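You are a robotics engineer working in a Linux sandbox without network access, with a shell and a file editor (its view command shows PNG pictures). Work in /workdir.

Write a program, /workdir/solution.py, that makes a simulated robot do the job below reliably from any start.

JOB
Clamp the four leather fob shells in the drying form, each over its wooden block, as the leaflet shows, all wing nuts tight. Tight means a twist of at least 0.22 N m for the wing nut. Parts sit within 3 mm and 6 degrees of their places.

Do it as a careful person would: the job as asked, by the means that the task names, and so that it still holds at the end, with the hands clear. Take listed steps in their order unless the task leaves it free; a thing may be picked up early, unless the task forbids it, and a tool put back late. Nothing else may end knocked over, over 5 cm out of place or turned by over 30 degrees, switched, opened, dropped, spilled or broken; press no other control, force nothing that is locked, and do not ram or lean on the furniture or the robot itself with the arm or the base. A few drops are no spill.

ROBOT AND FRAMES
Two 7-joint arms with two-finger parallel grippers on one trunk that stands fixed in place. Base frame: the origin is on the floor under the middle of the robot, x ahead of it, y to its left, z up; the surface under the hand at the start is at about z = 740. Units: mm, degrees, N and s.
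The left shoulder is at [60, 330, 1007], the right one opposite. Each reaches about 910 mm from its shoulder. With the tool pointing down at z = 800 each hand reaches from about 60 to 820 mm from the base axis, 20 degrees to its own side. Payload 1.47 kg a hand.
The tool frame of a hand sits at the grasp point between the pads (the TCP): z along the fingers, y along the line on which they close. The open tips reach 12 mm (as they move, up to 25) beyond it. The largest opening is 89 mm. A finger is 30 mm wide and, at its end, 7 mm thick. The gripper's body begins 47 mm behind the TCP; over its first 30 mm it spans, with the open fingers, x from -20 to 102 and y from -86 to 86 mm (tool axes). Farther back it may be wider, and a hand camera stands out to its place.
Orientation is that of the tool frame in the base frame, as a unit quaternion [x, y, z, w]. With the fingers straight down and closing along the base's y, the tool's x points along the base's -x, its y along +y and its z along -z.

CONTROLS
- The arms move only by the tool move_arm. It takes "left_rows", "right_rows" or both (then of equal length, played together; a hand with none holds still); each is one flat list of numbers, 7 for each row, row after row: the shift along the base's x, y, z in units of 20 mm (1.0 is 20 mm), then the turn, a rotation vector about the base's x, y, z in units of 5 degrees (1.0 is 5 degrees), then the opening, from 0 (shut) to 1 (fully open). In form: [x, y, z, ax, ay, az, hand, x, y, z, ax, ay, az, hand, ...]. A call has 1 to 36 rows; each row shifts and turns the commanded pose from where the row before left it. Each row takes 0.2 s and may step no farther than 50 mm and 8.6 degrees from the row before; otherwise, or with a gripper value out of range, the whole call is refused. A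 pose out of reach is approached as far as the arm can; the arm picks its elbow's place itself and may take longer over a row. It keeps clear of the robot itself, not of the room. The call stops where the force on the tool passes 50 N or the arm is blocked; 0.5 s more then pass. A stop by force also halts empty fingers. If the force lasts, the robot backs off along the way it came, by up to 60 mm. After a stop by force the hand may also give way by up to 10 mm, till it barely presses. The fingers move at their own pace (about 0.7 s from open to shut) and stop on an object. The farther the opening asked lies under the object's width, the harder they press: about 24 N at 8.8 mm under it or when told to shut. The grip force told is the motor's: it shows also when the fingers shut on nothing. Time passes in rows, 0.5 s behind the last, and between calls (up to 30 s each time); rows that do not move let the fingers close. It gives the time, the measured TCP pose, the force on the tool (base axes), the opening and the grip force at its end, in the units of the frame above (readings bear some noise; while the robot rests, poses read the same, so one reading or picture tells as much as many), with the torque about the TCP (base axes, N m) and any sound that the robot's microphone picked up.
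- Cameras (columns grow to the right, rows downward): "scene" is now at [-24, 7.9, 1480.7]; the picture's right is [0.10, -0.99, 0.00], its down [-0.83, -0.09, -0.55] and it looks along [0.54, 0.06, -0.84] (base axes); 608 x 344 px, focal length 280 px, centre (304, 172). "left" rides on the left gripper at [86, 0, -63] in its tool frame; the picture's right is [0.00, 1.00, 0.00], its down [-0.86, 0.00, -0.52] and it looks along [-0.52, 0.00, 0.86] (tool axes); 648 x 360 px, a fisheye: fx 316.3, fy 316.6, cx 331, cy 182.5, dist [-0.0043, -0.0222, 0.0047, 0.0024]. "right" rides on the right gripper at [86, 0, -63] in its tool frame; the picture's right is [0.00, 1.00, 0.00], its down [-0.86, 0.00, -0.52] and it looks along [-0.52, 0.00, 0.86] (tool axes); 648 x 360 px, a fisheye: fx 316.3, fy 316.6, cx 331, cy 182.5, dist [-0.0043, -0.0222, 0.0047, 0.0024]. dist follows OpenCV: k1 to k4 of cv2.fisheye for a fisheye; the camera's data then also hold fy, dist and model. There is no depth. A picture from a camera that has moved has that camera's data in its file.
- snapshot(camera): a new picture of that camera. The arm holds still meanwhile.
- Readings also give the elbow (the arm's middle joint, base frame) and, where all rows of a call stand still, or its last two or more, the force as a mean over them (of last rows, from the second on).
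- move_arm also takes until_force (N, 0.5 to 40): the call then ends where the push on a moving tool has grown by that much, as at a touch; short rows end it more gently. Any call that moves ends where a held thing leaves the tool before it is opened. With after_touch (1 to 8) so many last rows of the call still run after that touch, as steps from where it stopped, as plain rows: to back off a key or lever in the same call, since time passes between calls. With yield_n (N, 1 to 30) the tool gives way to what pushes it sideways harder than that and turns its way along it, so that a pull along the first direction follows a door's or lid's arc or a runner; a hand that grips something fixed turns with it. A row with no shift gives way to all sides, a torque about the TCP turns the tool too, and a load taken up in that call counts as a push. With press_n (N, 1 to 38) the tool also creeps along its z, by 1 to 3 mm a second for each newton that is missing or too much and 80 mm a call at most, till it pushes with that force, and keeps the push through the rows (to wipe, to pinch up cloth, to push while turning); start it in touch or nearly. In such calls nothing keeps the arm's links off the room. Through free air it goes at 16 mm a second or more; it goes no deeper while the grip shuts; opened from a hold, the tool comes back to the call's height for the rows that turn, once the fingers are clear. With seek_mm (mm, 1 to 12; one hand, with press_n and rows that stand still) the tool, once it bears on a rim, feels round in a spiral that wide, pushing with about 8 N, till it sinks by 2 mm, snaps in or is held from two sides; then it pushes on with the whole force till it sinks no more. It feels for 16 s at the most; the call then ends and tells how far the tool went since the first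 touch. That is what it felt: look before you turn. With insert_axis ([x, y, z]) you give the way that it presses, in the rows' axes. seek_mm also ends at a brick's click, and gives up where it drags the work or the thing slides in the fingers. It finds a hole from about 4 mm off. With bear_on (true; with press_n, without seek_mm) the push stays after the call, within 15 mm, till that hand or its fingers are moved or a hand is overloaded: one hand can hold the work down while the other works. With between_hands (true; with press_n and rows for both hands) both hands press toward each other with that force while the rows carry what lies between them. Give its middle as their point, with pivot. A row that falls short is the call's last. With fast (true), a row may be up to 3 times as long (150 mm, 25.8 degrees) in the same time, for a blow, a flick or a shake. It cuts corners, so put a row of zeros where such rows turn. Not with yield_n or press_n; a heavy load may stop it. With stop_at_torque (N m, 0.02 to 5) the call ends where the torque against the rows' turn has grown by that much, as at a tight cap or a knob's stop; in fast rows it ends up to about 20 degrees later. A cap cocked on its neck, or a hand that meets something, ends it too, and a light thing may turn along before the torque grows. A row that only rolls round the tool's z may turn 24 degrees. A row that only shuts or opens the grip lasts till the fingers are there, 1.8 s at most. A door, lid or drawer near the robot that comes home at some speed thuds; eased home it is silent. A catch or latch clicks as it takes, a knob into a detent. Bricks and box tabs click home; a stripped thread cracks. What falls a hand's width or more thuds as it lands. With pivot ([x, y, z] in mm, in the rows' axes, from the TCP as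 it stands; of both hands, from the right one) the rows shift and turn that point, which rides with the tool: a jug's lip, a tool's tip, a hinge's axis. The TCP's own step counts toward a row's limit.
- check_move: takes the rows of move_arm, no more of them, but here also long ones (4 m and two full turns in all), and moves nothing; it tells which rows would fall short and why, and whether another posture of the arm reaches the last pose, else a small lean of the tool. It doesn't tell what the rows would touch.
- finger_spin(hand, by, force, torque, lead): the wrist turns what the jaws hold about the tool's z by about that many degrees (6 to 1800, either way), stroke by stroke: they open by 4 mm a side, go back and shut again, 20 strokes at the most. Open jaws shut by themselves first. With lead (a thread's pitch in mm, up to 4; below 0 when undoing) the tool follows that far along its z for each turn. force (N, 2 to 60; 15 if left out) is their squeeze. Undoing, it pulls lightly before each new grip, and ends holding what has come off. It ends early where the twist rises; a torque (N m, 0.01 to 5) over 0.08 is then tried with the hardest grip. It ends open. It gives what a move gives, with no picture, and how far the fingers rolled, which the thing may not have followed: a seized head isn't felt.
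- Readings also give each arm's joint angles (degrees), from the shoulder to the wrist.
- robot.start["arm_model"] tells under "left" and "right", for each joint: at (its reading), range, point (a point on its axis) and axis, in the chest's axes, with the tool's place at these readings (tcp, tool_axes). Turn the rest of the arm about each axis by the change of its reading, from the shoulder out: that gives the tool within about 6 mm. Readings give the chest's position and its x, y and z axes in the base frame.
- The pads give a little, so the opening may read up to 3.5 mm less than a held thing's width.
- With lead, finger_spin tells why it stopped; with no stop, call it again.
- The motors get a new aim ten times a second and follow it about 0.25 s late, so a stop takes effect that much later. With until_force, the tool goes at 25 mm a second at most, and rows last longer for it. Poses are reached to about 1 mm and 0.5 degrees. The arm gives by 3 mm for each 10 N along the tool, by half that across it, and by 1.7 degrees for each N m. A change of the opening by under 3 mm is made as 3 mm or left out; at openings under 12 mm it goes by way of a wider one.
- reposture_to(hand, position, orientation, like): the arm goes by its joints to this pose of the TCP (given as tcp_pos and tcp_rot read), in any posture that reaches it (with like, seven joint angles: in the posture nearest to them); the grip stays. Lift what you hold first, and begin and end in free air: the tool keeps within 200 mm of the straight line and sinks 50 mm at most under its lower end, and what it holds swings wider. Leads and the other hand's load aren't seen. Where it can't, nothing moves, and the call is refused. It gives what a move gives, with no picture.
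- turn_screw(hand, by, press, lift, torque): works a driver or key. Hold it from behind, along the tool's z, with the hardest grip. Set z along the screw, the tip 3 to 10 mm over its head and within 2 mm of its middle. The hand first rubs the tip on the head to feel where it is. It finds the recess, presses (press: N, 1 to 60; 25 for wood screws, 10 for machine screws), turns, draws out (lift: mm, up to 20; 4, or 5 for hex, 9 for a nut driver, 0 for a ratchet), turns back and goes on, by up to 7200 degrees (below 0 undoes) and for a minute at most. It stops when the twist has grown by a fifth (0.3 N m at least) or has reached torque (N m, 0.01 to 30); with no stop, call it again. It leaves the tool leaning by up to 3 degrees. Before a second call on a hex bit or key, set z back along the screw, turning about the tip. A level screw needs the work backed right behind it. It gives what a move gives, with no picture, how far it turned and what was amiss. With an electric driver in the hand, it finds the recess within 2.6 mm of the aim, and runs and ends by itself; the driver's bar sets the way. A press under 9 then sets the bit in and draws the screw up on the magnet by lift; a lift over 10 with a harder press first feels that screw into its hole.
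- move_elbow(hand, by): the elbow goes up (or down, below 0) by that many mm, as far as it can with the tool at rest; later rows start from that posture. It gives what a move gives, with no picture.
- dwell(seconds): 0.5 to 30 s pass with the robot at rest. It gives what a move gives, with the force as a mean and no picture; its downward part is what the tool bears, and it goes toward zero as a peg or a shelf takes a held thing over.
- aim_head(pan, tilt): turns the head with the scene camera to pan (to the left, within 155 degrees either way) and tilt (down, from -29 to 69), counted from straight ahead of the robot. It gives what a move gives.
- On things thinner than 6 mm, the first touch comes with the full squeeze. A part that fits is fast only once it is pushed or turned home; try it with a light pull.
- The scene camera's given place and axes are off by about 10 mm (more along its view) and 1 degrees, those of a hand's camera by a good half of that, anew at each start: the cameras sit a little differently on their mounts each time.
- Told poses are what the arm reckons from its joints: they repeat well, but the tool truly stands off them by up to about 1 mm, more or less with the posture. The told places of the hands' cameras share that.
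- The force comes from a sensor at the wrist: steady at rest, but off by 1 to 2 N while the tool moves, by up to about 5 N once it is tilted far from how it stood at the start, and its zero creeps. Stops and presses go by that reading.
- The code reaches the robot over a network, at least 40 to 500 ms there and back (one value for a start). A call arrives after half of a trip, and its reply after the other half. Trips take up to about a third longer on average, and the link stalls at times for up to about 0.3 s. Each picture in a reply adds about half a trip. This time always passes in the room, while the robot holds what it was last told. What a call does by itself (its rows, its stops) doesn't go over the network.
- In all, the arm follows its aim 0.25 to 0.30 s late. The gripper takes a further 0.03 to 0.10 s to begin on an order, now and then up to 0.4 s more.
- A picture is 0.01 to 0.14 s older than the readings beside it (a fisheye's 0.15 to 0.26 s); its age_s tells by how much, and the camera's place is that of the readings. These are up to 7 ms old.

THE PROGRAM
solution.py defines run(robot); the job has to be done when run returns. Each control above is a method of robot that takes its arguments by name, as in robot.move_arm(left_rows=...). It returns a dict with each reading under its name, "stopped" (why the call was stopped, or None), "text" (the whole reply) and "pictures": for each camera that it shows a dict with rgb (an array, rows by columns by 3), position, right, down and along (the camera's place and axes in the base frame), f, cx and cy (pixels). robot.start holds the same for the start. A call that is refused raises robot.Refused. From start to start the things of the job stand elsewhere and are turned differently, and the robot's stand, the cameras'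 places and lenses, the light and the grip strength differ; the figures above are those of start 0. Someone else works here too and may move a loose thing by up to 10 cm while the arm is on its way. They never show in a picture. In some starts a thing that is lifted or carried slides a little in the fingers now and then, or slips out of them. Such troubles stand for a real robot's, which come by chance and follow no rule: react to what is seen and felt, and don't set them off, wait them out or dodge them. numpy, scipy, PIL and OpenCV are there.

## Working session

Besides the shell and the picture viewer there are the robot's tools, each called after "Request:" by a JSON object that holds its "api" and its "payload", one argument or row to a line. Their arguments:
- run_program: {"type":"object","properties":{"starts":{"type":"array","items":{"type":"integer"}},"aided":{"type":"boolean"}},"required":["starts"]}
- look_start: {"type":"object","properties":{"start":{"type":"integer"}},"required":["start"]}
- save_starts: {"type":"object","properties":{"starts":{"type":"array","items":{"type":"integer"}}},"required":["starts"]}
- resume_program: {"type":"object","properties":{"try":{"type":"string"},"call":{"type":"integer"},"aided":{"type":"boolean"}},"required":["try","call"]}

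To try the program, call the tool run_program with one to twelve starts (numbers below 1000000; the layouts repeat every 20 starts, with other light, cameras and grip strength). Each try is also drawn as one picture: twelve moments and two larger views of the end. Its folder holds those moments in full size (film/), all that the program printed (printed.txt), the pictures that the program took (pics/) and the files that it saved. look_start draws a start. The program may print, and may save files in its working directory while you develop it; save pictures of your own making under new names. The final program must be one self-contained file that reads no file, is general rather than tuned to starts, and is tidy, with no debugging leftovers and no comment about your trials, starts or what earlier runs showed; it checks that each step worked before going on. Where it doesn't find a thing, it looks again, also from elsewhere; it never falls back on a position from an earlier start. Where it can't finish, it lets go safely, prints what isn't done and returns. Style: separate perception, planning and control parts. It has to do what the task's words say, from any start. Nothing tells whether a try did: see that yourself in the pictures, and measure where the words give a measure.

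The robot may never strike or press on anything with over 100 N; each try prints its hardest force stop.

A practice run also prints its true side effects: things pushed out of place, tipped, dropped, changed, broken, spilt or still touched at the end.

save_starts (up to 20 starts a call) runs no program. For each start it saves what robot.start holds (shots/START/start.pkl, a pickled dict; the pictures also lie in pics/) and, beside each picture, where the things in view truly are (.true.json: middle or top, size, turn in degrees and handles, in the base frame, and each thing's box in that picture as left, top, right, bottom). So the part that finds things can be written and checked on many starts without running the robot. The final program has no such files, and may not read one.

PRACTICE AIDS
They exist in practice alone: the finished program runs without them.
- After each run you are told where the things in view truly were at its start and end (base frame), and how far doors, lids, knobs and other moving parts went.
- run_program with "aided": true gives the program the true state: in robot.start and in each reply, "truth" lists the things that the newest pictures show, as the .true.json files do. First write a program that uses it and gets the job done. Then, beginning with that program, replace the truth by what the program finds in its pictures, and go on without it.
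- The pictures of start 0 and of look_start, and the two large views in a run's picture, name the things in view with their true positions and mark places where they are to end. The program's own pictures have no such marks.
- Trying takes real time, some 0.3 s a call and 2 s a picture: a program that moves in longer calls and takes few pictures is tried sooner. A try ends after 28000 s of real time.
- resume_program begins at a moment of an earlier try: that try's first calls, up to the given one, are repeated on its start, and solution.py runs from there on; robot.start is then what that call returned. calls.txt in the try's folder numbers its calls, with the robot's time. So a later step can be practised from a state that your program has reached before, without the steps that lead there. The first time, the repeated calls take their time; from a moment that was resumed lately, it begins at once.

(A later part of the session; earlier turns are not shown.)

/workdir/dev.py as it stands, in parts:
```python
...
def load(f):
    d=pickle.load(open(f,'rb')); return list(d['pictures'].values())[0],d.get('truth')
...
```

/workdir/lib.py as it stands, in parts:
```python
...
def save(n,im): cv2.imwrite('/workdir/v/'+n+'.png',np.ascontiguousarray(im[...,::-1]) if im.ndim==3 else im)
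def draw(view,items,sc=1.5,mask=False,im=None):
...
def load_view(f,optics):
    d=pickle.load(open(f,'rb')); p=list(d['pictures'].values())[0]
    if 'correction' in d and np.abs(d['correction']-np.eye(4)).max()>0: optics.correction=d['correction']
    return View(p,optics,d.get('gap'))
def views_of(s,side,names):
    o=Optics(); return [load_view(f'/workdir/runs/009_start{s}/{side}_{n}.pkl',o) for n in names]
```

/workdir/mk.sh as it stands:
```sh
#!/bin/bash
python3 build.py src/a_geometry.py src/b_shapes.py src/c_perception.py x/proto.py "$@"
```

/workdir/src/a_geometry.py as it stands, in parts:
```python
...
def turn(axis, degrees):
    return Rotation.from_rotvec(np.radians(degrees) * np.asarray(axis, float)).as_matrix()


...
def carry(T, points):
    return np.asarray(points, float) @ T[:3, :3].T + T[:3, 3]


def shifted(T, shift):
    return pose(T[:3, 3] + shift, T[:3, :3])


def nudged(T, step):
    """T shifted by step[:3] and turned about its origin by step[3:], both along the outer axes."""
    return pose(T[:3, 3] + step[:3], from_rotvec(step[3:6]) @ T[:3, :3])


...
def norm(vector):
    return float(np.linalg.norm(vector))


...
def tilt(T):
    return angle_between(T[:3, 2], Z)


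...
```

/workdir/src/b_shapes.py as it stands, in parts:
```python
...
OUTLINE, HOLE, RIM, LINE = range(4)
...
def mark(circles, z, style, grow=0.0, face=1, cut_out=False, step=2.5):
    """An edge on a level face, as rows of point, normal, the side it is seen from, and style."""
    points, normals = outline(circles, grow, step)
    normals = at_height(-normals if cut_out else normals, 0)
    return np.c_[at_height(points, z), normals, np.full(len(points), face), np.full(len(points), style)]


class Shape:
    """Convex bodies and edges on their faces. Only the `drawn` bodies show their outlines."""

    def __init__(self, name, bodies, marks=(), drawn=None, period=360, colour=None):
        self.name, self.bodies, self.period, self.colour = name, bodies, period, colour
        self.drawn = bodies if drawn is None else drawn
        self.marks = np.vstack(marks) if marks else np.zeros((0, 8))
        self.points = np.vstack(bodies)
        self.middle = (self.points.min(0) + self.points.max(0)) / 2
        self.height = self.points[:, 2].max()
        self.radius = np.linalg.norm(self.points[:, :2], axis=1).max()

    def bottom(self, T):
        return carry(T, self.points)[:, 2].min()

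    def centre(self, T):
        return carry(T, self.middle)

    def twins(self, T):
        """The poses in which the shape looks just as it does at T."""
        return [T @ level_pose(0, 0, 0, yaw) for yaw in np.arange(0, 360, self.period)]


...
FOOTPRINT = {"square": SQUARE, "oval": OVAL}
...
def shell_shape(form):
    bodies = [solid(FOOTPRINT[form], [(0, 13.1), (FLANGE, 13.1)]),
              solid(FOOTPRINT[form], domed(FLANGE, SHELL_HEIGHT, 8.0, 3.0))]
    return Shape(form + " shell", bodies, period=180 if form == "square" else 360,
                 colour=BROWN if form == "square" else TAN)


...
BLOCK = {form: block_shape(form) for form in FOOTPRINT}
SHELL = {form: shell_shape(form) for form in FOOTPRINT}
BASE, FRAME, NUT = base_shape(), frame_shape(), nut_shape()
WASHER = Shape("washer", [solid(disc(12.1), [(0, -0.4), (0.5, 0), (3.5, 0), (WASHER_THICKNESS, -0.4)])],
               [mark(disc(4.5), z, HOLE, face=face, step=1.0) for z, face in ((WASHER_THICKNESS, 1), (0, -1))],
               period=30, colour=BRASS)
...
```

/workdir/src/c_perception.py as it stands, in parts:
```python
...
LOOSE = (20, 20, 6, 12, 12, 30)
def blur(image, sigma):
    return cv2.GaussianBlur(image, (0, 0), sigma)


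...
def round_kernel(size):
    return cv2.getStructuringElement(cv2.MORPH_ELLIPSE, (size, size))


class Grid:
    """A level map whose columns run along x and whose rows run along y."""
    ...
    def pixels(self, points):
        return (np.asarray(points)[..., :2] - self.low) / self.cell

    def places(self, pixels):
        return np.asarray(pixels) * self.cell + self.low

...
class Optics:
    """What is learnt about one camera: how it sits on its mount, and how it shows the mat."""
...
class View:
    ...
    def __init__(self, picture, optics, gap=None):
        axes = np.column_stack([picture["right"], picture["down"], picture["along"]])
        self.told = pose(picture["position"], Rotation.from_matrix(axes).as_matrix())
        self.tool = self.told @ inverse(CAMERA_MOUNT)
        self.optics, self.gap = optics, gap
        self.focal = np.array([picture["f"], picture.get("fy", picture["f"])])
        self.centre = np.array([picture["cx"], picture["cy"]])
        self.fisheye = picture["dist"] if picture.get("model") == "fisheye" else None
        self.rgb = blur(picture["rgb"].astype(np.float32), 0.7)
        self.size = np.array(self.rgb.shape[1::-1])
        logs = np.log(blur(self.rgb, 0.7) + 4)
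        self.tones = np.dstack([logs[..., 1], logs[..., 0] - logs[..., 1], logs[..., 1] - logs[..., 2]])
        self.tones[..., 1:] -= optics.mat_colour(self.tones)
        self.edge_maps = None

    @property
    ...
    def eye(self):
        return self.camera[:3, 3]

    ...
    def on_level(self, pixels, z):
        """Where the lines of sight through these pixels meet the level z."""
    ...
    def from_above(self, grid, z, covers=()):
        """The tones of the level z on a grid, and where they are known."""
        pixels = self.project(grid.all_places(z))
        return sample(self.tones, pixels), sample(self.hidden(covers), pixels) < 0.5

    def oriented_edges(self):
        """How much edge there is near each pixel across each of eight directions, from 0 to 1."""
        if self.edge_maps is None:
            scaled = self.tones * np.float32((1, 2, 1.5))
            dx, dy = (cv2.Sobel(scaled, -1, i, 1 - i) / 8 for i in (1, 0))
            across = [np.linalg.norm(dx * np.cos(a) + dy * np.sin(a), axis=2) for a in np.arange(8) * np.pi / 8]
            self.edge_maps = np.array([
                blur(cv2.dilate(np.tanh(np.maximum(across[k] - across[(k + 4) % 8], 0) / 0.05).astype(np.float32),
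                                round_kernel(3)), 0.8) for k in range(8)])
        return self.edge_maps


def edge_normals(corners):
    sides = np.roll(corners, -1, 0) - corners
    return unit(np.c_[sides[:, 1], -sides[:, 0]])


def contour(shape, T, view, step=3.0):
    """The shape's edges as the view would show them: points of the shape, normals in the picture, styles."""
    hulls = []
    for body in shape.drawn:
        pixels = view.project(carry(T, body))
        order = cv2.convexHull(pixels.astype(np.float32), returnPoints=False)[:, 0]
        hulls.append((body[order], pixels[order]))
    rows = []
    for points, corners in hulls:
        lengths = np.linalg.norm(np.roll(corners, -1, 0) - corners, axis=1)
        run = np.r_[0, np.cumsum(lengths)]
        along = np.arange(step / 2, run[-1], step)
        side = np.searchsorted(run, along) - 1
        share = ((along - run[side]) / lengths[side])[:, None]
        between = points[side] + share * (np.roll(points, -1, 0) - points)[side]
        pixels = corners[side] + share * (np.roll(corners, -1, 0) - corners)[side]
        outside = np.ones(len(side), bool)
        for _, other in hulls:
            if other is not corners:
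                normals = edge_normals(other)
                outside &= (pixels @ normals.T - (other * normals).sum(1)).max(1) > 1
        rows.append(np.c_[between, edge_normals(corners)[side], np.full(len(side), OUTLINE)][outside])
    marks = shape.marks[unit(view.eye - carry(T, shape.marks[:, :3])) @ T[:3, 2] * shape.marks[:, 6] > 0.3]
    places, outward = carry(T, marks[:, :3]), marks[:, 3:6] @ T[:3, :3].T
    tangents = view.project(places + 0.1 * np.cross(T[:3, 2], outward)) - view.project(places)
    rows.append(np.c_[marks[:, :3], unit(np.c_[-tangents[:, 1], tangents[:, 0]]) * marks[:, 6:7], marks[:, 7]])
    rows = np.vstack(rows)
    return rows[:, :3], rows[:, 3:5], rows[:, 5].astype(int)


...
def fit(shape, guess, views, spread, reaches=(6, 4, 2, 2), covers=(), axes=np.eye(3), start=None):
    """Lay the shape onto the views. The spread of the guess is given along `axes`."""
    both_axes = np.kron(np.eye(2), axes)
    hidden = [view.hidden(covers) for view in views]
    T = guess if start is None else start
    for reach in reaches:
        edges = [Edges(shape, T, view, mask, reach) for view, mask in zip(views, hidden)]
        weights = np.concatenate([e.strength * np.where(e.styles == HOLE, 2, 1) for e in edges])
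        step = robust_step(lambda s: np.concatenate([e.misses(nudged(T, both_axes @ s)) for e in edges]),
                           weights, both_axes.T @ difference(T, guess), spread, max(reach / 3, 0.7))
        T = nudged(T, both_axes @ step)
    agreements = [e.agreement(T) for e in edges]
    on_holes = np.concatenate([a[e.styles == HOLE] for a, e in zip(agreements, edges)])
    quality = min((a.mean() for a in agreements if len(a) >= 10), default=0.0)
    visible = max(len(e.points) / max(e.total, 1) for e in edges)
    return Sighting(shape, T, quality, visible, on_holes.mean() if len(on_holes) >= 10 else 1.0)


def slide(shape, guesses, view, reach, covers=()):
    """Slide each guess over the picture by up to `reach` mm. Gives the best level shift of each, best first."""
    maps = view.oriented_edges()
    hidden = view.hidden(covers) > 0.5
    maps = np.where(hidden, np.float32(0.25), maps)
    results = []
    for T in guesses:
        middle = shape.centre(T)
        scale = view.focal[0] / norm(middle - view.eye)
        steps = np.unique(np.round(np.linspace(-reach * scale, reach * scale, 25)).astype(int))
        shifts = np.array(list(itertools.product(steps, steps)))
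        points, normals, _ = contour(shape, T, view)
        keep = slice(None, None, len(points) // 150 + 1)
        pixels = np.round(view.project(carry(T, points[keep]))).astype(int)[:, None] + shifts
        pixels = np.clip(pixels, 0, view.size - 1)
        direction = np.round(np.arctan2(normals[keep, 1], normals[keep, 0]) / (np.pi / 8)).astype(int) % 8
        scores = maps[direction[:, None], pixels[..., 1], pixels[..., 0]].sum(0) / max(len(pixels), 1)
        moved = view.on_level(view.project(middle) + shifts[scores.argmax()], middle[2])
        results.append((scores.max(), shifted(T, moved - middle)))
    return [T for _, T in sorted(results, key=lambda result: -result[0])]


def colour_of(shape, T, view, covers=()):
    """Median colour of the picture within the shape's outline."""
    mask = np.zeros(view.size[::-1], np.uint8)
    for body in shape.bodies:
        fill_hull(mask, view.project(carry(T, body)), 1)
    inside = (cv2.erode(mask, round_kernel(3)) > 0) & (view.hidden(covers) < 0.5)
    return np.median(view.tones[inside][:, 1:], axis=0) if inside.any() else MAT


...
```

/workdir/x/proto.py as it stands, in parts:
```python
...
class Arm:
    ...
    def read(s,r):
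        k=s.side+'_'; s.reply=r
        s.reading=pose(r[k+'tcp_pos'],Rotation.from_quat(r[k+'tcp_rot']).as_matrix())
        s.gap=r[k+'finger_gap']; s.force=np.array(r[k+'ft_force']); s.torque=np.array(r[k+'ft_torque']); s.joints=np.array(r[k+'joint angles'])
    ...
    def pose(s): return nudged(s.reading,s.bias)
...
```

View /workdir/v/m.png

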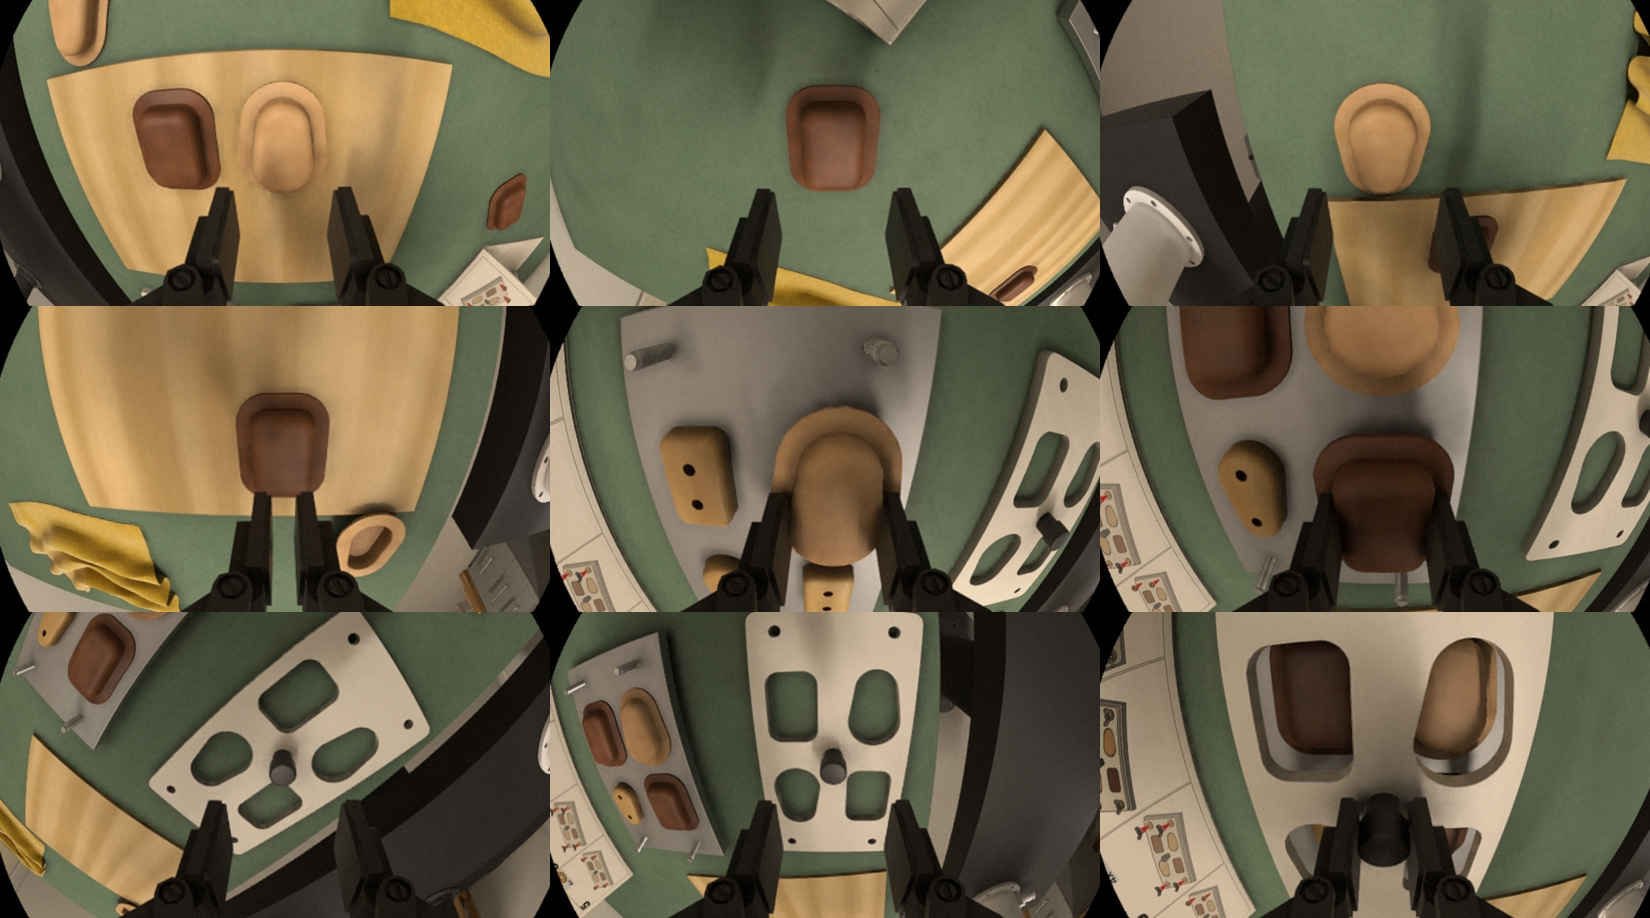

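```bash
cd /workdir; cp -r src src_old; python3 - <<'E'
import re
p='src/c_perception.py'; s=open(p).read()
a=s.index("    def oriented_edges(self):"); b=s.index("def edge_normals")
s=s[:a].rstrip()+'''


class Overhead:
    """A view redrawn as from straight above its camera, true to scale on the level z."""

    def __init__(self, view, grid, z, covers):
        self.eye, self.grid, self.z = view.eye, grid, z
        self.tones, self.known = view.from_above(grid, z, covers)
        scaled = self.tones * np.float32((1, 2, 1.5))
        dx, dy = (cv2.Sobel(scaled, -1, i, 1 - i) / 8 for i in (1, 0))
        across = [np.linalg.norm(dx * np.cos(a) + dy * np.sin(a), axis=2) for a in np.arange(8) * np.pi / 8]
        edges = [np.tanh(np.maximum(across[k] - across[k - 4], 0) / 0.06).astype(np.float32) for k in range(8)]
        self.edges = np.array([np.where(self.known, blur(cv2.dilate(edge, round_kernel(3)), 0.7), np.float32(0.25))
                               for edge in edges])

    def project(self, points):
        return self.grid.pixels(self.eye + (points - self.eye) * (self.z - self.eye[2]) / (points - self.eye)[..., 2:])

    def likeness(self, colour, radius):
        """How much of the colour there is near each cell, from 0 to 1."""
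        like = np.exp(-0.5 * np.square((self.tones[..., 1:] - colour) / 0.09).sum(2)) * self.known
        size = radius / self.grid.cell
        return cv2.dilate(blur(like.astype(np.float32), size / 5), round_kernel(int(size / 3) * 2 + 1))


'''+s[b:]
s=s.replace("        self.edge_maps = None\n","")
a=s.index("def slide("); b=s.index("def colour_of")
s=s[:a]+'''def search(shape, attitudes, view, low, high, level, covers=(), count=6):
    """Rough poses, best first, at which the shape may rest on that level between the corners low and high."""
    z, tile = level + shape.middle[2], 64
    cell = 1.4 * (view.eye[2] - z) / view.focal[0]
    margin = int(2.2 * shape.radius / cell + 8)
    tiles = np.ceil((np.array(high[:2]) - low[:2]) / cell / tile).astype(int)
    grid = Grid(np.array(low[:2]) - margin * cell, np.array(low[:2]) + (tiles * tile + margin) * cell, cell)
    top = Overhead(view, grid, z, covers)
    likeness = top.likeness(shape.colour, shape.radius)
    windows = np.lib.stride_tricks.sliding_window_view(top.edges, (tile, tile), axis=(1, 2))
    yaw_step = np.clip(np.degrees(4 * cell / shape.radius), 3, 20)
    rests = [shape.resting(turn(Z, yaw) @ attitude, level) for attitude in attitudes
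             for yaw in np.arange(0, shape.period if abs(attitude[2, 2]) > 0.99 else 360, yaw_step)]
    best, which = np.zeros(likeness.shape, np.float32), np.zeros(likeness.shape, int)
    for corner in margin + tile * np.array(list(np.ndindex(*tiles))):
        area = np.s_[corner[1]:corner[1] + tile, corner[0]:corner[0] + tile]
        if likeness[area].max() < 0.3:
            continue
        scores = []
        for rest in rests:
            T = shifted(rest, (*grid.places(corner + tile // 2), 0))
            points, normals, _ = contour(shape, T, top, step=2.0)
            keep = slice(None, None, len(points) // 120 + 1)
            starts = np.round(top.project(carry(T, points[keep]))).astype(int) - tile // 2
            columns, rows = np.clip(starts, 0, np.array(windows.shape[2:0:-1]) - 1).T
            direction = np.round(np.arctan2(normals[keep, 1], normals[keep, 0]) / (np.pi / 8)).astype(int) % 8
            scores.append(windows[direction, rows, columns].mean(0))
        best[area], which[area] = np.max(scores, 0) * np.minimum(likeness[area] / 0.4, 1), np.argmax(scores, 0)
    found = []
    while len(found) < count and best.max() > 0.3:
        row, column = np.unravel_index(best.argmax(), best.shape)
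        found.append(shifted(rests[which[row, column]], (*grid.places((column, row)), 0)))
        cv2.circle(best, (int(column), int(row)), int(0.6 * shape.radius / cell), 0, -1)
    return found


'''+s[b:]
open(p,'w').write(s)
p='src/b_shapes.py'; s=open(p).read()
s=s.replace('''    def twins(self, T):''','''    def resting(self, rotation, level):
        """The pose in which the shape, so turned, rests on that level with its middle over x = y = 0."""
        T = pose(-rotation @ self.middle, rotation)
        return shifted(T, (0, 0, level - self.bottom(T)))

    def twins(self, T):''')
s=s.replace('''    return Shape(form + " shell", bodies, period''','''    hollow = mark(FOOTPRINT[form], 0, HOLE, grow=0.5, face=-1)
    return Shape(form + " shell", bodies, [hollow], period''')
open(p,'w').write(s)
E
cat > t14.py <<'E'
from lib import *
def tr(s):
    t=pickle.load(open(f'v/truth{s}.pk','rb')); return list(t.values()) if isinstance(t,dict) else t
NAME={'square form block':BLOCK['square'],'oval form block':BLOCK['oval'],'square leather shell':SHELL['square'],'oval leather shell':SHELL['oval'],'brass washer':WASHER,'wing nut':NUT}
I=np.eye(3)
for s in map(int,sys.argv[1:]):
  ims=[]
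  for side in('left','right'):
    V=views_of(s,side,['cal0','cal1','cal2','cal3','base','s0','s1','s2'])[5:]
    shapes=[BLOCK['square'],BLOCK['oval'],SHELL['square'],SHELL['oval']] if side=='left' else [WASHER,NUT]
    for v in V:
        t0=time.time(); out=[]
        for sh in shapes:
            att=[I] if sh is not NUT else [I,turn(X,90),turn(X,121)]
            e=v.eye[:2]
            for T in search(sh,att,v,e-(260,170),e+(260,170),744):
                f=fit(sh,T,[v],(10,10,4,8,8,15),(4,3,2,2)); out.append(f)
        items=[]
        print(s,side,'time %.1f'%(time.time()-t0))
        for f in sorted(out,key=lambda f:-f.quality):
            near=min(tr(s),key=lambda t:norm(np.array(t['centre'])-f.centre)); d=norm((np.array(near['centre'])-f.centre)[:2])
            ok=NAME.get(near['name']) is f.shape and d<12
            c=colour_of(f.shape,f.pose,v)
            if ok or f.quality>.5: print('  ','OK ' if ok else 'bad',f.shape.name,'q %.2f h %.2f vis %.2f tilt %.0f'%(f.quality,f.holes,f.visible,tilt(f.pose)),'col %.2f'%norm(c-f.shape.colour),near['name'] if not ok else '',round(d))
E
python3 t14.py 21
```

```text
21 left time 1.2
   OK  square block q 0.94 h 0.91 vis 1.00 tilt 10 col 0.04  2
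   OK  oval block q 0.93 h 0.91 vis 0.61 tilt 1 col 0.01  2
   OK  oval block q 0.92 h 0.89 vis 1.00 tilt 8 col 0.05  1
   OK  square block q 0.79 h 0.85 vis 1.00 tilt 2 col 0.02  1
   bad square block q 0.54 h 0.48 vis 0.90 tilt 17 col 0.03 oval form block 10
   bad square block q 0.54 h 0.45 vis 1.00 tilt 17 col 0.05 oval form block 1
   bad oval block q 0.52 h 0.47 vis 1.00 tilt 20 col 0.04 square form block 4
   bad oval block q 0.50 h 0.44 vis 1.00 tilt 11 col 0.02 square form block 3
21 left time 1.8
   OK  square shell q 0.99 h 1.00 vis 1.00 tilt 1 col 0.03  2
   OK  square shell q 0.99 h 1.00 vis 1.00 tilt 0 col 0.01  0
   OK  oval block q 0.96 h 0.93 vis 1.00 tilt 8 col 0.05  2
   OK  square block q 0.94 h 0.95 vis 0.93 tilt 10 col 0.06  3
   OK  square block q 0.88 h 0.93 vis 1.00 tilt 2 col 0.01  1
   OK  oval block q 0.85 h 0.88 vis 1.00 tilt 1 col 0.01  2
   OK  oval shell q 0.67 h 1.00 vis 1.00 tilt 2 col 0.00  7
   bad square shell q 0.64 h 1.00 vis 0.80 tilt 15 col 0.03 square leather shell 22
   bad oval shell q 0.60 h 1.00 vis 1.00 tilt 6 col 0.15 square leather shell 4
   bad oval block q 0.59 h 0.94 vis 0.56 tilt 10 col 0.06 square form block 26
   bad square shell q 0.58 h 1.00 vis 0.77 tilt 6 col 0.08 square leather shell 18
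   bad square block q 0.54 h 0.46 vis 1.00 tilt 15 col 0.05 oval form block 2
   bad oval block q 0.54 h 0.49 vis 1.00 tilt 18 col 0.01 square form block 4
   bad square block q 0.53 h 0.51 vis 1.00 tilt 18 col 0.00 oval form block 3
   bad oval block q 0.52 h 0.64 vis 0.75 tilt 7 col 0.06 square form block 10
   bad square block q 0.51 h 0.66 vis 1.00 tilt 1 col 0.01 square form block 21
   OK  oval shell q 0.49 h 1.00 vis 1.00 tilt 3 col 0.03  10
21 left time 1.3
   OK  square shell q 0.99 h 1.00 vis 1.00 tilt 1 col 0.01  2
   OK  square shell q 0.99 h 1.00 vis 1.00 tilt 1 col 0.01  2
   bad oval shell q 0.59 h 1.00 vis 0.74 tilt 3 col 0.02 oval leather shell 15
   bad oval shell q 0.57 h 1.00 vis 1.00 tilt 10 col 0.16 square leather shell 11
   OK  oval shell q 0.53 h 1.00 vis 1.00 tilt 8 col 0.00  11
   bad oval shell q 0.51 h 1.00 vis 1.00 tilt 5 col 0.16 square leather shell 10
   bad square shell q 0.50 h 1.00 vis 1.00 tilt 3 col 0.03 square leather shell 24
21 right time 1.3
   OK  washer q 0.85 h 0.75 vis 1.00 tilt 5 col 0.11  6
   bad wing nut q 0.81 h 0.94 vis 1.00 tilt 12 col 0.07 drying form base 190
   bad wing nut q 0.73 h 0.99 vis 1.00 tilt 10 col 0.08 drying form base 230
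   bad wing nut q 0.73 h 0.91 vis 1.00 tilt 12 col 0.08 brass washer 195
   bad wing nut q 0.72 h 1.00 vis 1.00 tilt 116 col 0.25 drying form base 220
   bad wing nut q 0.70 h 1.00 vis 1.00 tilt 94 col 0.24 drying form base 231
   OK  washer q 0.69 h 0.47 vis 1.00 tilt 4 col 0.09  6
   bad wing nut q 0.65 h 0.79 vis 1.00 tilt 129 col 0.08 drying form base 231
   OK  washer q 0.63 h 0.40 vis 1.00 tilt 2 col 0.09  7
   OK  washer q 0.59 h 0.33 vis 1.00 tilt 3 col 0.08  6
   OK  washer q 0.38 h 0.52 vis 1.00 tilt 11 col 0.13  10
21 right time 1.2
   OK  washer q 0.96 h 0.95 vis 1.00 tilt 6 col 0.06  2
   OK  washer q 0.93 h 0.89 vis 1.00 tilt 5 col 0.07  1
   OK  washer q 0.92 h 0.86 vis 1.00 tilt 1 col 0.07  2
   OK  washer q 0.89 h 0.84 vis 1.00 tilt 5 col 0.07  3
   bad wing nut q 0.83 h 1.00 vis 1.00 tilt 92 col 0.02 brass washer 114
   bad wing nut q 0.82 h 0.88 vis 1.00 tilt 12 col 0.08 wing nut 63
   OK  wing nut q 0.82 h 0.86 vis 1.00 tilt 7 col 0.05  3
   bad wing nut q 0.74 h 0.95 vis 0.98 tilt 9 col 0.08 drying form base 219
   bad wing nut q 0.73 h 0.97 vis 1.00 tilt 13 col 0.07 brass washer 204
   OK  washer q 0.29 h 0.03 vis 1.00 tilt 4 col 0.16  8
   OK  washer q 0.28 h 0.24 vis 1.00 tilt 5 col 0.01  8
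21 right time 0.9
   OK  washer q 0.96 h 0.96 vis 1.00 tilt 5 col 0.05  2
   OK  washer q 0.95 h 0.95 vis 1.00 tilt 5 col 0.06  3
   OK  washer q 0.94 h 0.92 vis 1.00 tilt 3 col 0.07  1
   OK  washer q 0.92 h 0.88 vis 1.00 tilt 3 col 0.05  1
   bad wing nut q 0.84 h 0.82 vis 1.00 tilt 1 col 0.06 wing nut 63
   OK  wing nut q 0.82 h 0.79 vis 1.00 tilt 2 col 0.05  3
   bad wing nut q 0.80 h 1.00 vis 1.00 tilt 89 col 0.01 brass washer 115
   OK  wing nut q 0.75 h 1.00 vis 1.00 tilt 119 col 0.03  3
   bad wing nut q 0.74 h 0.92 vis 0.98 tilt 119 col 0.10 drying form base 254
   bad wing nut q 0.71 h 0.95 vis 1.00 tilt 11 col 0.07 brass washer 206
   OK  washer q 0.27 h 0.19 vis 1.00 tilt 5 col 0.02  7
   OK  washer q 0.26 h 0.19 vis 1.00 tilt 3 col 0.02  8
```

```bash
cd /workdir; cat > t15.py <<'E'
from lib import *
I=np.eye(3)
ims=[]
for s in map(int,sys.argv[1:]):
  for side in('left','right'):
    V=views_of(s,side,['cal0','cal1','cal2','cal3','base','s0','s1','s2'])[5:]
    shapes=[BLOCK['square'],BLOCK['oval'],SHELL['square'],SHELL['oval']] if side=='left' else [WASHER,NUT]
    for v in V[1:]:
        out=[]
        for sh in shapes:
            att=[I] if sh is not NUT else [I,turn(X,90),turn(X,121)]
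            e=v.eye[:2]
            for T in search(sh,att,v,e-(260,170),e+(260,170),744):
                f=fit(sh,T,[v],(10,10,4,8,8,15),(4,3,2,2)); out.append(f)
        keep=[]
        for f in sorted(out,key=lambda f:-f.quality):
            if f.quality>.45 and all(norm((f.centre-k.centre)[:2])>.6*(f.shape.radius+k.shape.radius) for k in keep): keep.append(f)
        im=draw(v,[(f.shape,f.pose) for f in keep],1.3)
        for f in keep:
            u=v.project(f.centre)*1.3; cv2.putText(im,'%.2f'%f.quality,(int(u[0])+15,int(u[1])-15),0,.45,(255,0,0),1)
        ims.append(im)
save('m',np.vstack([np.hstack(ims[i:i+2]) for i in range(0,len(ims),2)]))
E
python3 t15.py 21
```

```text
(no output)
```

View /workdir/v/m.png

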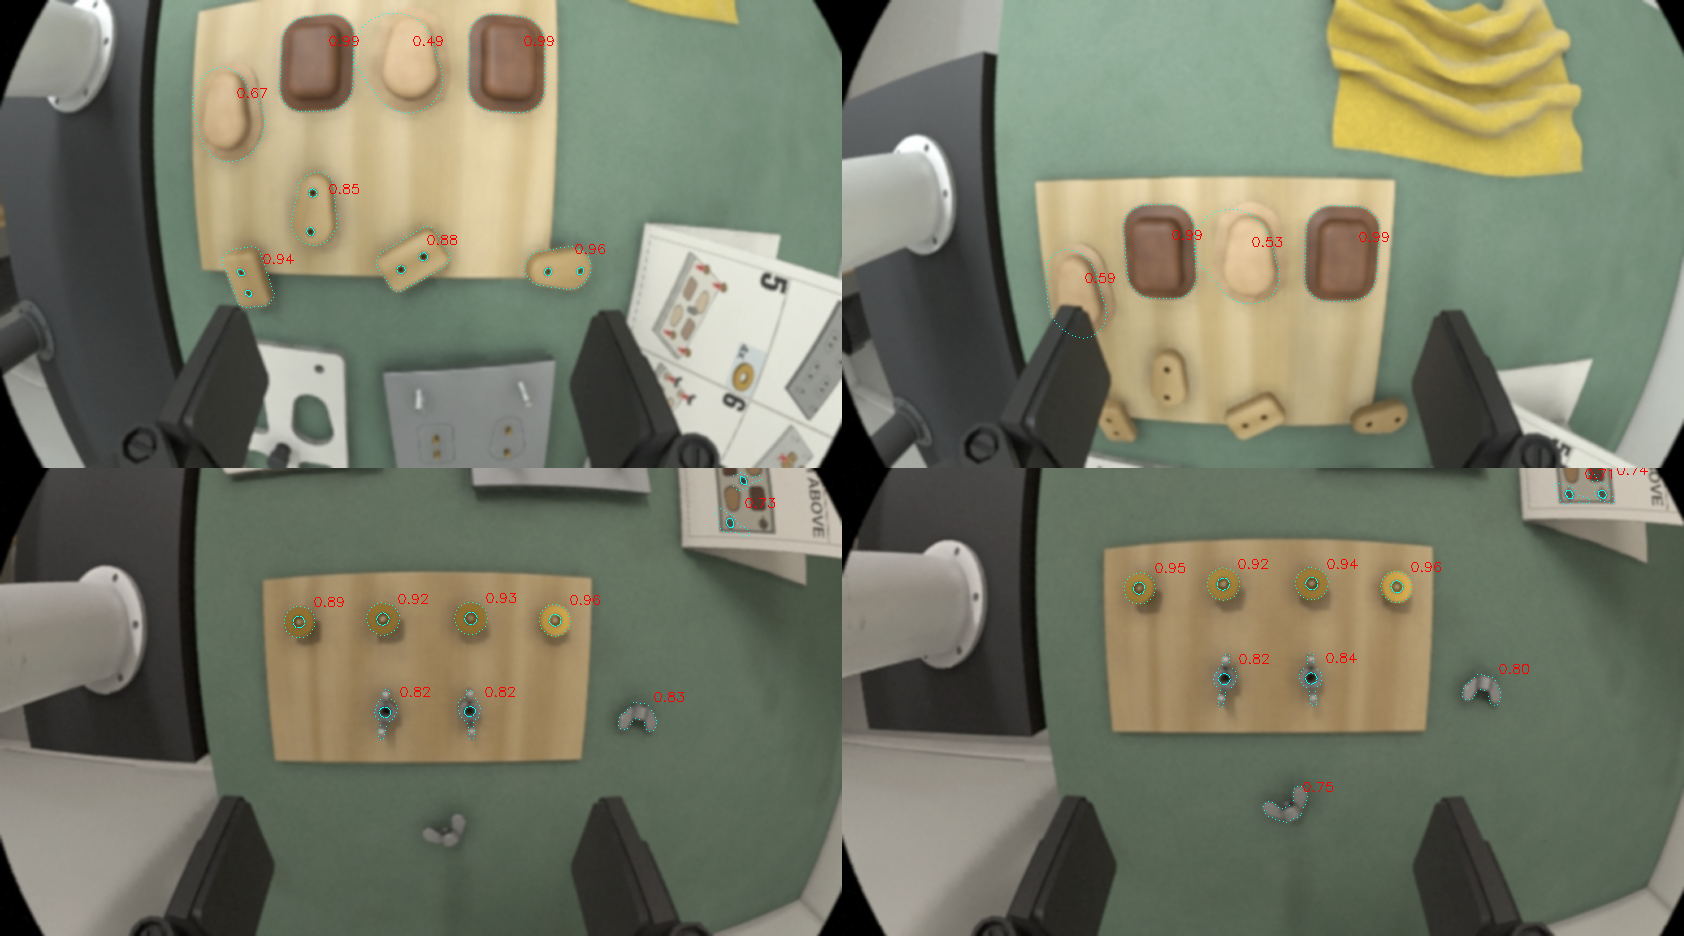

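```bash
cd /workdir; python3 - <<'E'
p='src/c_perception.py'; s=open(p).read()
s=s.replace('''    rows = []
    for points, corners in hulls:
''','''    rows, from_top = [], (view.eye - T[:3, 3]) @ T[:3, 2] > 0
    for body, (points, corners) in zip(shape.drawn, hulls):
''')
s=s.replace('''        rows.append(np.c_[between, edge_normals(corners)[side], np.full(len(side), OUTLINE)][outside])
''','''        shown = outside | (body is shape.dome and from_top)
        rows.append(np.c_[between, edge_normals(corners)[side], np.where(outside, OUTLINE, HOLE)][shown])
''')
s=s.replace("weights = np.concatenate([e.strength * np.where(e.styles == HOLE, 2, 1) for e in edges])","weights = np.concatenate([e.strength for e in edges])")
open(p,'w').write(s)
p='src/b_shapes.py'; s=open(p).read()
s=s.replace('''    """Convex bodies and edges on their faces. Only the `drawn` bodies show their outlines."""

    def __init__(self, name, bodies, marks=(), drawn=None, period=360, colour=None):
        self.name, self.bodies, self.period, self.colour = name, bodies, period, colour
''','''    """Convex bodies and edges on their faces.

    Only the `drawn` bodies show their outlines; the `dome` among them shows dark on the others too.
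    """

    def __init__(self, name, bodies, marks=(), drawn=None, dome=None, period=360, colour=None):
        self.name, self.bodies, self.dome, self.period, self.colour = name, bodies, dome, period, colour
''')
s=s.replace('''bodies, [hollow], period''','''bodies, [hollow], dome=bodies[1], period''')
open(p,'w').write(s)
E
cat > t14.py <<'E'
from lib import *
def tr(s):
    t=pickle.load(open(f'v/truth{s}.pk','rb')); return list(t.values()) if isinstance(t,dict) else t
NAME={'square form block':BLOCK['square'],'oval form block':BLOCK['oval'],'square leather shell':SHELL['square'],'oval leather shell':SHELL['oval'],'brass washer':WASHER,'wing nut':NUT}
I=np.eye(3)
for s in map(int,sys.argv[1:]):
  for side in('left','right'):
    V=views_of(s,side,['cal0','cal1','cal2','cal3','base','s0','s1','s2'])[5:]
    shapes=[BLOCK['square'],BLOCK['oval'],SHELL['square'],SHELL['oval']] if side=='left' else [WASHER,NUT]
    out=[]
    for v in V:
        for sh in shapes:
            att=[I] if sh is not NUT else [I,turn(X,90),turn(X,121)]
            e=v.eye[:2]
            for T in search(sh,att,v,e-(260,170),e+(260,170),744):
                f=fit(sh,T,[v],(10,10,4,8,8,15),(4,3,2,2)); f.col=norm(colour_of(sh,f.pose,v)-sh.colour); f.m=f.quality*min(1,f.visible/.9)*min(1,.6+f.holes/2); out.append(f)
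    keep=[]
    for f in sorted(out,key=lambda f:-f.m):
        if f.m>.45 and all(norm((f.centre-k.centre)[:2])>.6*(f.shape.radius+k.shape.radius) for k in keep): keep.append(f)
    row=[]
    for f in keep:
        near=min(tr(s),key=lambda t:norm(np.array(t['centre'])-f.centre)); d=norm((np.array(near['centre'])-f.centre)[:2])
        ok=NAME.get(near['name']) is f.shape and d<12
        row.append(('' if ok else '!')+''.join(w[0] for w in f.shape.name.split())+'%.2f/%.2f'%(f.m,f.col)+('' if ok else str(f.centre[:2].round())))
    print(s,side,' '.join(row))
E
(python3 t14.py 21 22 23 24 25 26 > v/a.txt &) ; python3 t14.py 27 28 29 30 31 32 > v/b.txt; sleep 5; cat v/a.txt v/b.txt
```

```text
21 left ob0.96/0.05 sb0.94/0.04 ob0.85/0.01 sb0.78/0.01 ss0.57/0.01 ss0.53/0.01 os0.49/0.01
21 right w0.96/0.06 w0.95/0.06 w0.94/0.08 w0.91/0.05 !wn0.84/0.06[ 411. -412.] !wn0.83/0.02[ 558. -419.] wn0.83/0.05 wn0.75/0.03 !wn0.75/0.07[ 657. -174.] !wn0.74/0.10[ 707. -218.] !wn0.74/0.08[ 653. -258.] !wn0.73/0.08[ 680. -190.] !wn0.72/0.25[ 698. -113.] !wn0.72/0.08[ 679. -218.] !wn0.70/0.24[710. -85.]
22 left ob0.97/0.06 sb0.96/0.01 sb0.94/0.02 ob0.93/0.05 ss0.58/0.02 ss0.56/0.01 os0.49/0.03
22 right !wn0.95/0.02[ 389. -345.] w0.92/0.06 w0.92/0.07 w0.91/0.09 wn0.91/0.04 !wn0.91/0.05[ 411. -259.] w0.90/0.07 wn0.87/0.04 !wn0.74/0.07[ 641. -122.] !wn0.73/0.06[668. -82.] !wn0.72/0.06[647. -38.] !wn0.71/0.07[667. -55.] !wn0.70/0.26[701.  51.] !wn0.64/0.06[662.   4.] !wn0.51/0.12[ 175. -445.]
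23 left ob0.95/0.02 sb0.94/0.05 ob0.93/0.02 sb0.83/0.05 ss0.59/0.01 ss0.57/0.01 os0.57/0.04 os0.47/0.04
23 right wn0.94/0.03 w0.94/0.04 wn0.93/0.02 w0.92/0.08 w0.92/0.07 w0.91/0.08 wn0.84/0.01 !wn0.83/0.01[ 665. -303.] !wn0.73/0.07[827. -16.] !wn0.63/0.13[825. 145.] !wn0.60/0.19[346.  28.] !wn0.49/0.01[441. -52.] !wn0.49/0.01[350. -65.]
24 left ob0.95/0.02 ob0.93/0.01 sb0.91/0.06 sb0.91/0.01 ss0.62/0.01 ss0.59/0.00 os0.58/0.03 os0.52/0.02
24 right w0.95/0.04 wn0.92/0.02 w0.91/0.05 wn0.89/0.03 w0.88/0.06 wn0.87/0.06 !wn0.86/0.03[ 427. -209.] !wn0.70/0.18[390.  73.] w0.59/0.05 !wn0.55/0.08[ 312. -104.] !wn0.51/0.01[471. -22.] !wn0.49/0.03[380. -19.] !wn0.48/0.09[323. -58.] !wn0.45/0.15[464.  73.]
25 left ob0.98/0.03 sb0.97/0.04 ob0.97/0.02 sb0.93/0.01 ss0.66/0.01 ss0.65/0.03 os0.54/0.00 os0.50/0.00
25 right w0.95/0.05 w0.94/0.05 w0.93/0.05 w0.93/0.04 !wn0.92/0.04[ 612. -359.] wn0.91/0.04 !wn0.90/0.02[ 669. -209.] wn0.89/0.05 !wn0.79/0.08[ 904. -104.] !wn0.75/0.08[ 910. -187.] !wn0.59/0.06[919.  38.] !wn0.53/0.02[ 436. -145.] !wn0.50/0.06[ 343. -244.]
26 left sb0.97/0.04 ob0.96/0.03 ob0.96/0.02 sb0.85/0.01 ss0.67/0.02 ss0.57/0.03 os0.55/0.01
26 right wn0.93/0.06 w0.93/0.06 w0.92/0.05 w0.92/0.06 wn0.90/0.01 wn0.90/0.03 wn0.88/0.05 !wn0.78/0.11[221. -45.] !wn0.71/0.10[213.  23.] w0.67/0.07 !wn0.67/0.04[746. 102.]
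27 left ob0.98/0.04 sb0.98/0.03 ob0.95/0.02 sb0.93/0.04 ss0.63/0.03 ss0.62/0.01 os0.55/0.02 os0.49/0.01
27 right w0.96/0.22 wn0.95/0.02 w0.92/0.07 w0.92/0.05 wn0.89/0.06 wn0.84/0.03 w0.78/0.07 wn0.77/0.03 !wn0.73/0.07[760. 104.] !wn0.67/0.20[366.  27.] !wn0.51/0.02[358. -66.] !wn0.51/0.22[363. -11.] !wn0.46/0.01[452. -62.]
28 left sb0.99/0.03 ob0.98/0.04 ob0.98/0.03 sb0.93/0.02 ss0.65/0.04 ss0.65/0.02 os0.57/0.01 os0.46/0.01
28 right w0.95/0.06 !wn0.94/0.04[ 512. -264.] w0.92/0.06 wn0.88/0.06 !wn0.87/0.02[ 624. -102.] w0.81/0.09 wn0.72/0.04 w0.71/0.08 !wn0.65/0.21[342.  49.] !wn0.51/0.02[413. -50.] !wn0.49/0.09[ 274. -189.] !wn0.45/0.17[414.  45.]
29 left ob0.98/0.04 ob0.97/0.02 sb0.93/0.04 sb0.91/0.01 os0.62/0.01 ss0.61/0.01 ss0.60/0.02 os0.53/0.01
29 right w0.97/0.04 !wn0.95/0.02[ 461. -259.] wn0.95/0.02 w0.93/0.05 w0.89/0.06 w0.88/0.07 wn0.87/0.05 !wn0.87/0.04[ 338. -113.] !wn0.75/0.08[728. -19.] !wn0.75/0.08[ 731. -121.] !wn0.72/0.08[756. -83.] !wn0.71/0.08[755. -55.] !wn0.59/0.07[742.   5.]
30 left ob0.98/0.06 ob0.97/0.04 sb0.95/0.06 sb0.79/0.03 ss0.59/0.00 ss0.56/0.01 os0.55/0.03 os0.49/0.01
30 right w0.96/0.04 w0.95/0.06 w0.95/0.08 wn0.95/0.03 w0.92/0.04 wn0.88/0.03 wn0.87/0.02 wn0.80/0.02 !wn0.68/0.06[ 267. -186.] !wn0.62/0.20[358. -46.] !wn0.51/0.02[644. -96.] !wn0.48/0.04[ 429. -138.] !wn0.47/0.15[422. -44.]
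31 left ob0.99/0.05 ob0.96/0.05 sb0.88/0.04 sb0.85/0.01 os0.62/0.03 ss0.57/0.02 ss0.51/0.06 os0.47/0.03
31 right !wn0.93/0.01[ 354. -126.] w0.93/0.04 w0.91/0.10 wn0.91/0.02 w0.89/0.06 w0.89/0.09 !wn0.88/0.04[ 412. -259.] wn0.85/0.01 !wn0.80/0.08[691. -42.] !wn0.77/0.08[ 702. -142.] !wn0.65/0.14[ 176. -392.] !wn0.61/0.16[176. -76.] !wn0.52/0.05[ 170. -444.]
32 left ob0.98/0.04 sb0.97/0.02 ob0.97/0.01 sb0.94/0.01 ss0.73/0.04 os0.70/0.03 ss0.58/0.02 os0.48/0.03
32 right w0.95/0.06 w0.94/0.06 w0.92/0.08 wn0.92/0.05 w0.91/0.07 !wn0.86/0.06[ 464. -410.] !wn0.85/0.04[ 327. -266.] !wn0.80/0.07[750. -50.] wn0.79/0.02 !wn0.56/0.19[ 306. -107.] !wn0.49/0.02[ 301. -200.] !wn0.49/0.01[ 393. -198.] !wn0.46/0.00[ 219. -241.]
```

```bash
cd /workdir; cat > t16.py <<'E'
from lib import *
ims=[]
for j,form in((4,'oval'),(5,'square'),(6,'oval'),(7,'square')):
  o=Optics(); o.correction=nudged(np.eye(4),np.array([-1.573,3.056,1.581,-0.368,0.189,-0.143]))
  V=[load_view(f'runs/006_start0/j{j}_e{k}.pkl',o) for k in(0,1)]
  for v in V: v.gap=v.gap or 50
  sh=SHELL[form]; c=V[1].on_level(V[1].centre,750)
  C=search(sh,[np.eye(3)],V[1],c[:2]-30,c[:2]+30,744,count=1)
  f=fit(sh,C[0],V,LOOSE,(6,4,3,2,2)); print(f.centre,f.quality,f.holes)
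  for v in V:
    im=draw(v,[(sh,f.pose)],3); u=(v.project(f.centre)*3).astype(int); ims.append(im[u[1]-230:u[1]+230,u[0]-210:u[0]+210])
save('m',np.vstack([np.hstack(ims[:4]),np.hstack(ims[4:])]))
E
python3 t16.py
```

```text
[464.99 324.15 754.52] 0.4870987066302656 0.1030852142961553
[721.54 247.81 747.65] 0.5679691966482013 0.25596991327894697
[324.14 429.41 749.12] 0.6035501033806954 0.2640726496431538
[393.69 326.28 754.19] 0.6244495342656166 0.310635021490007
```

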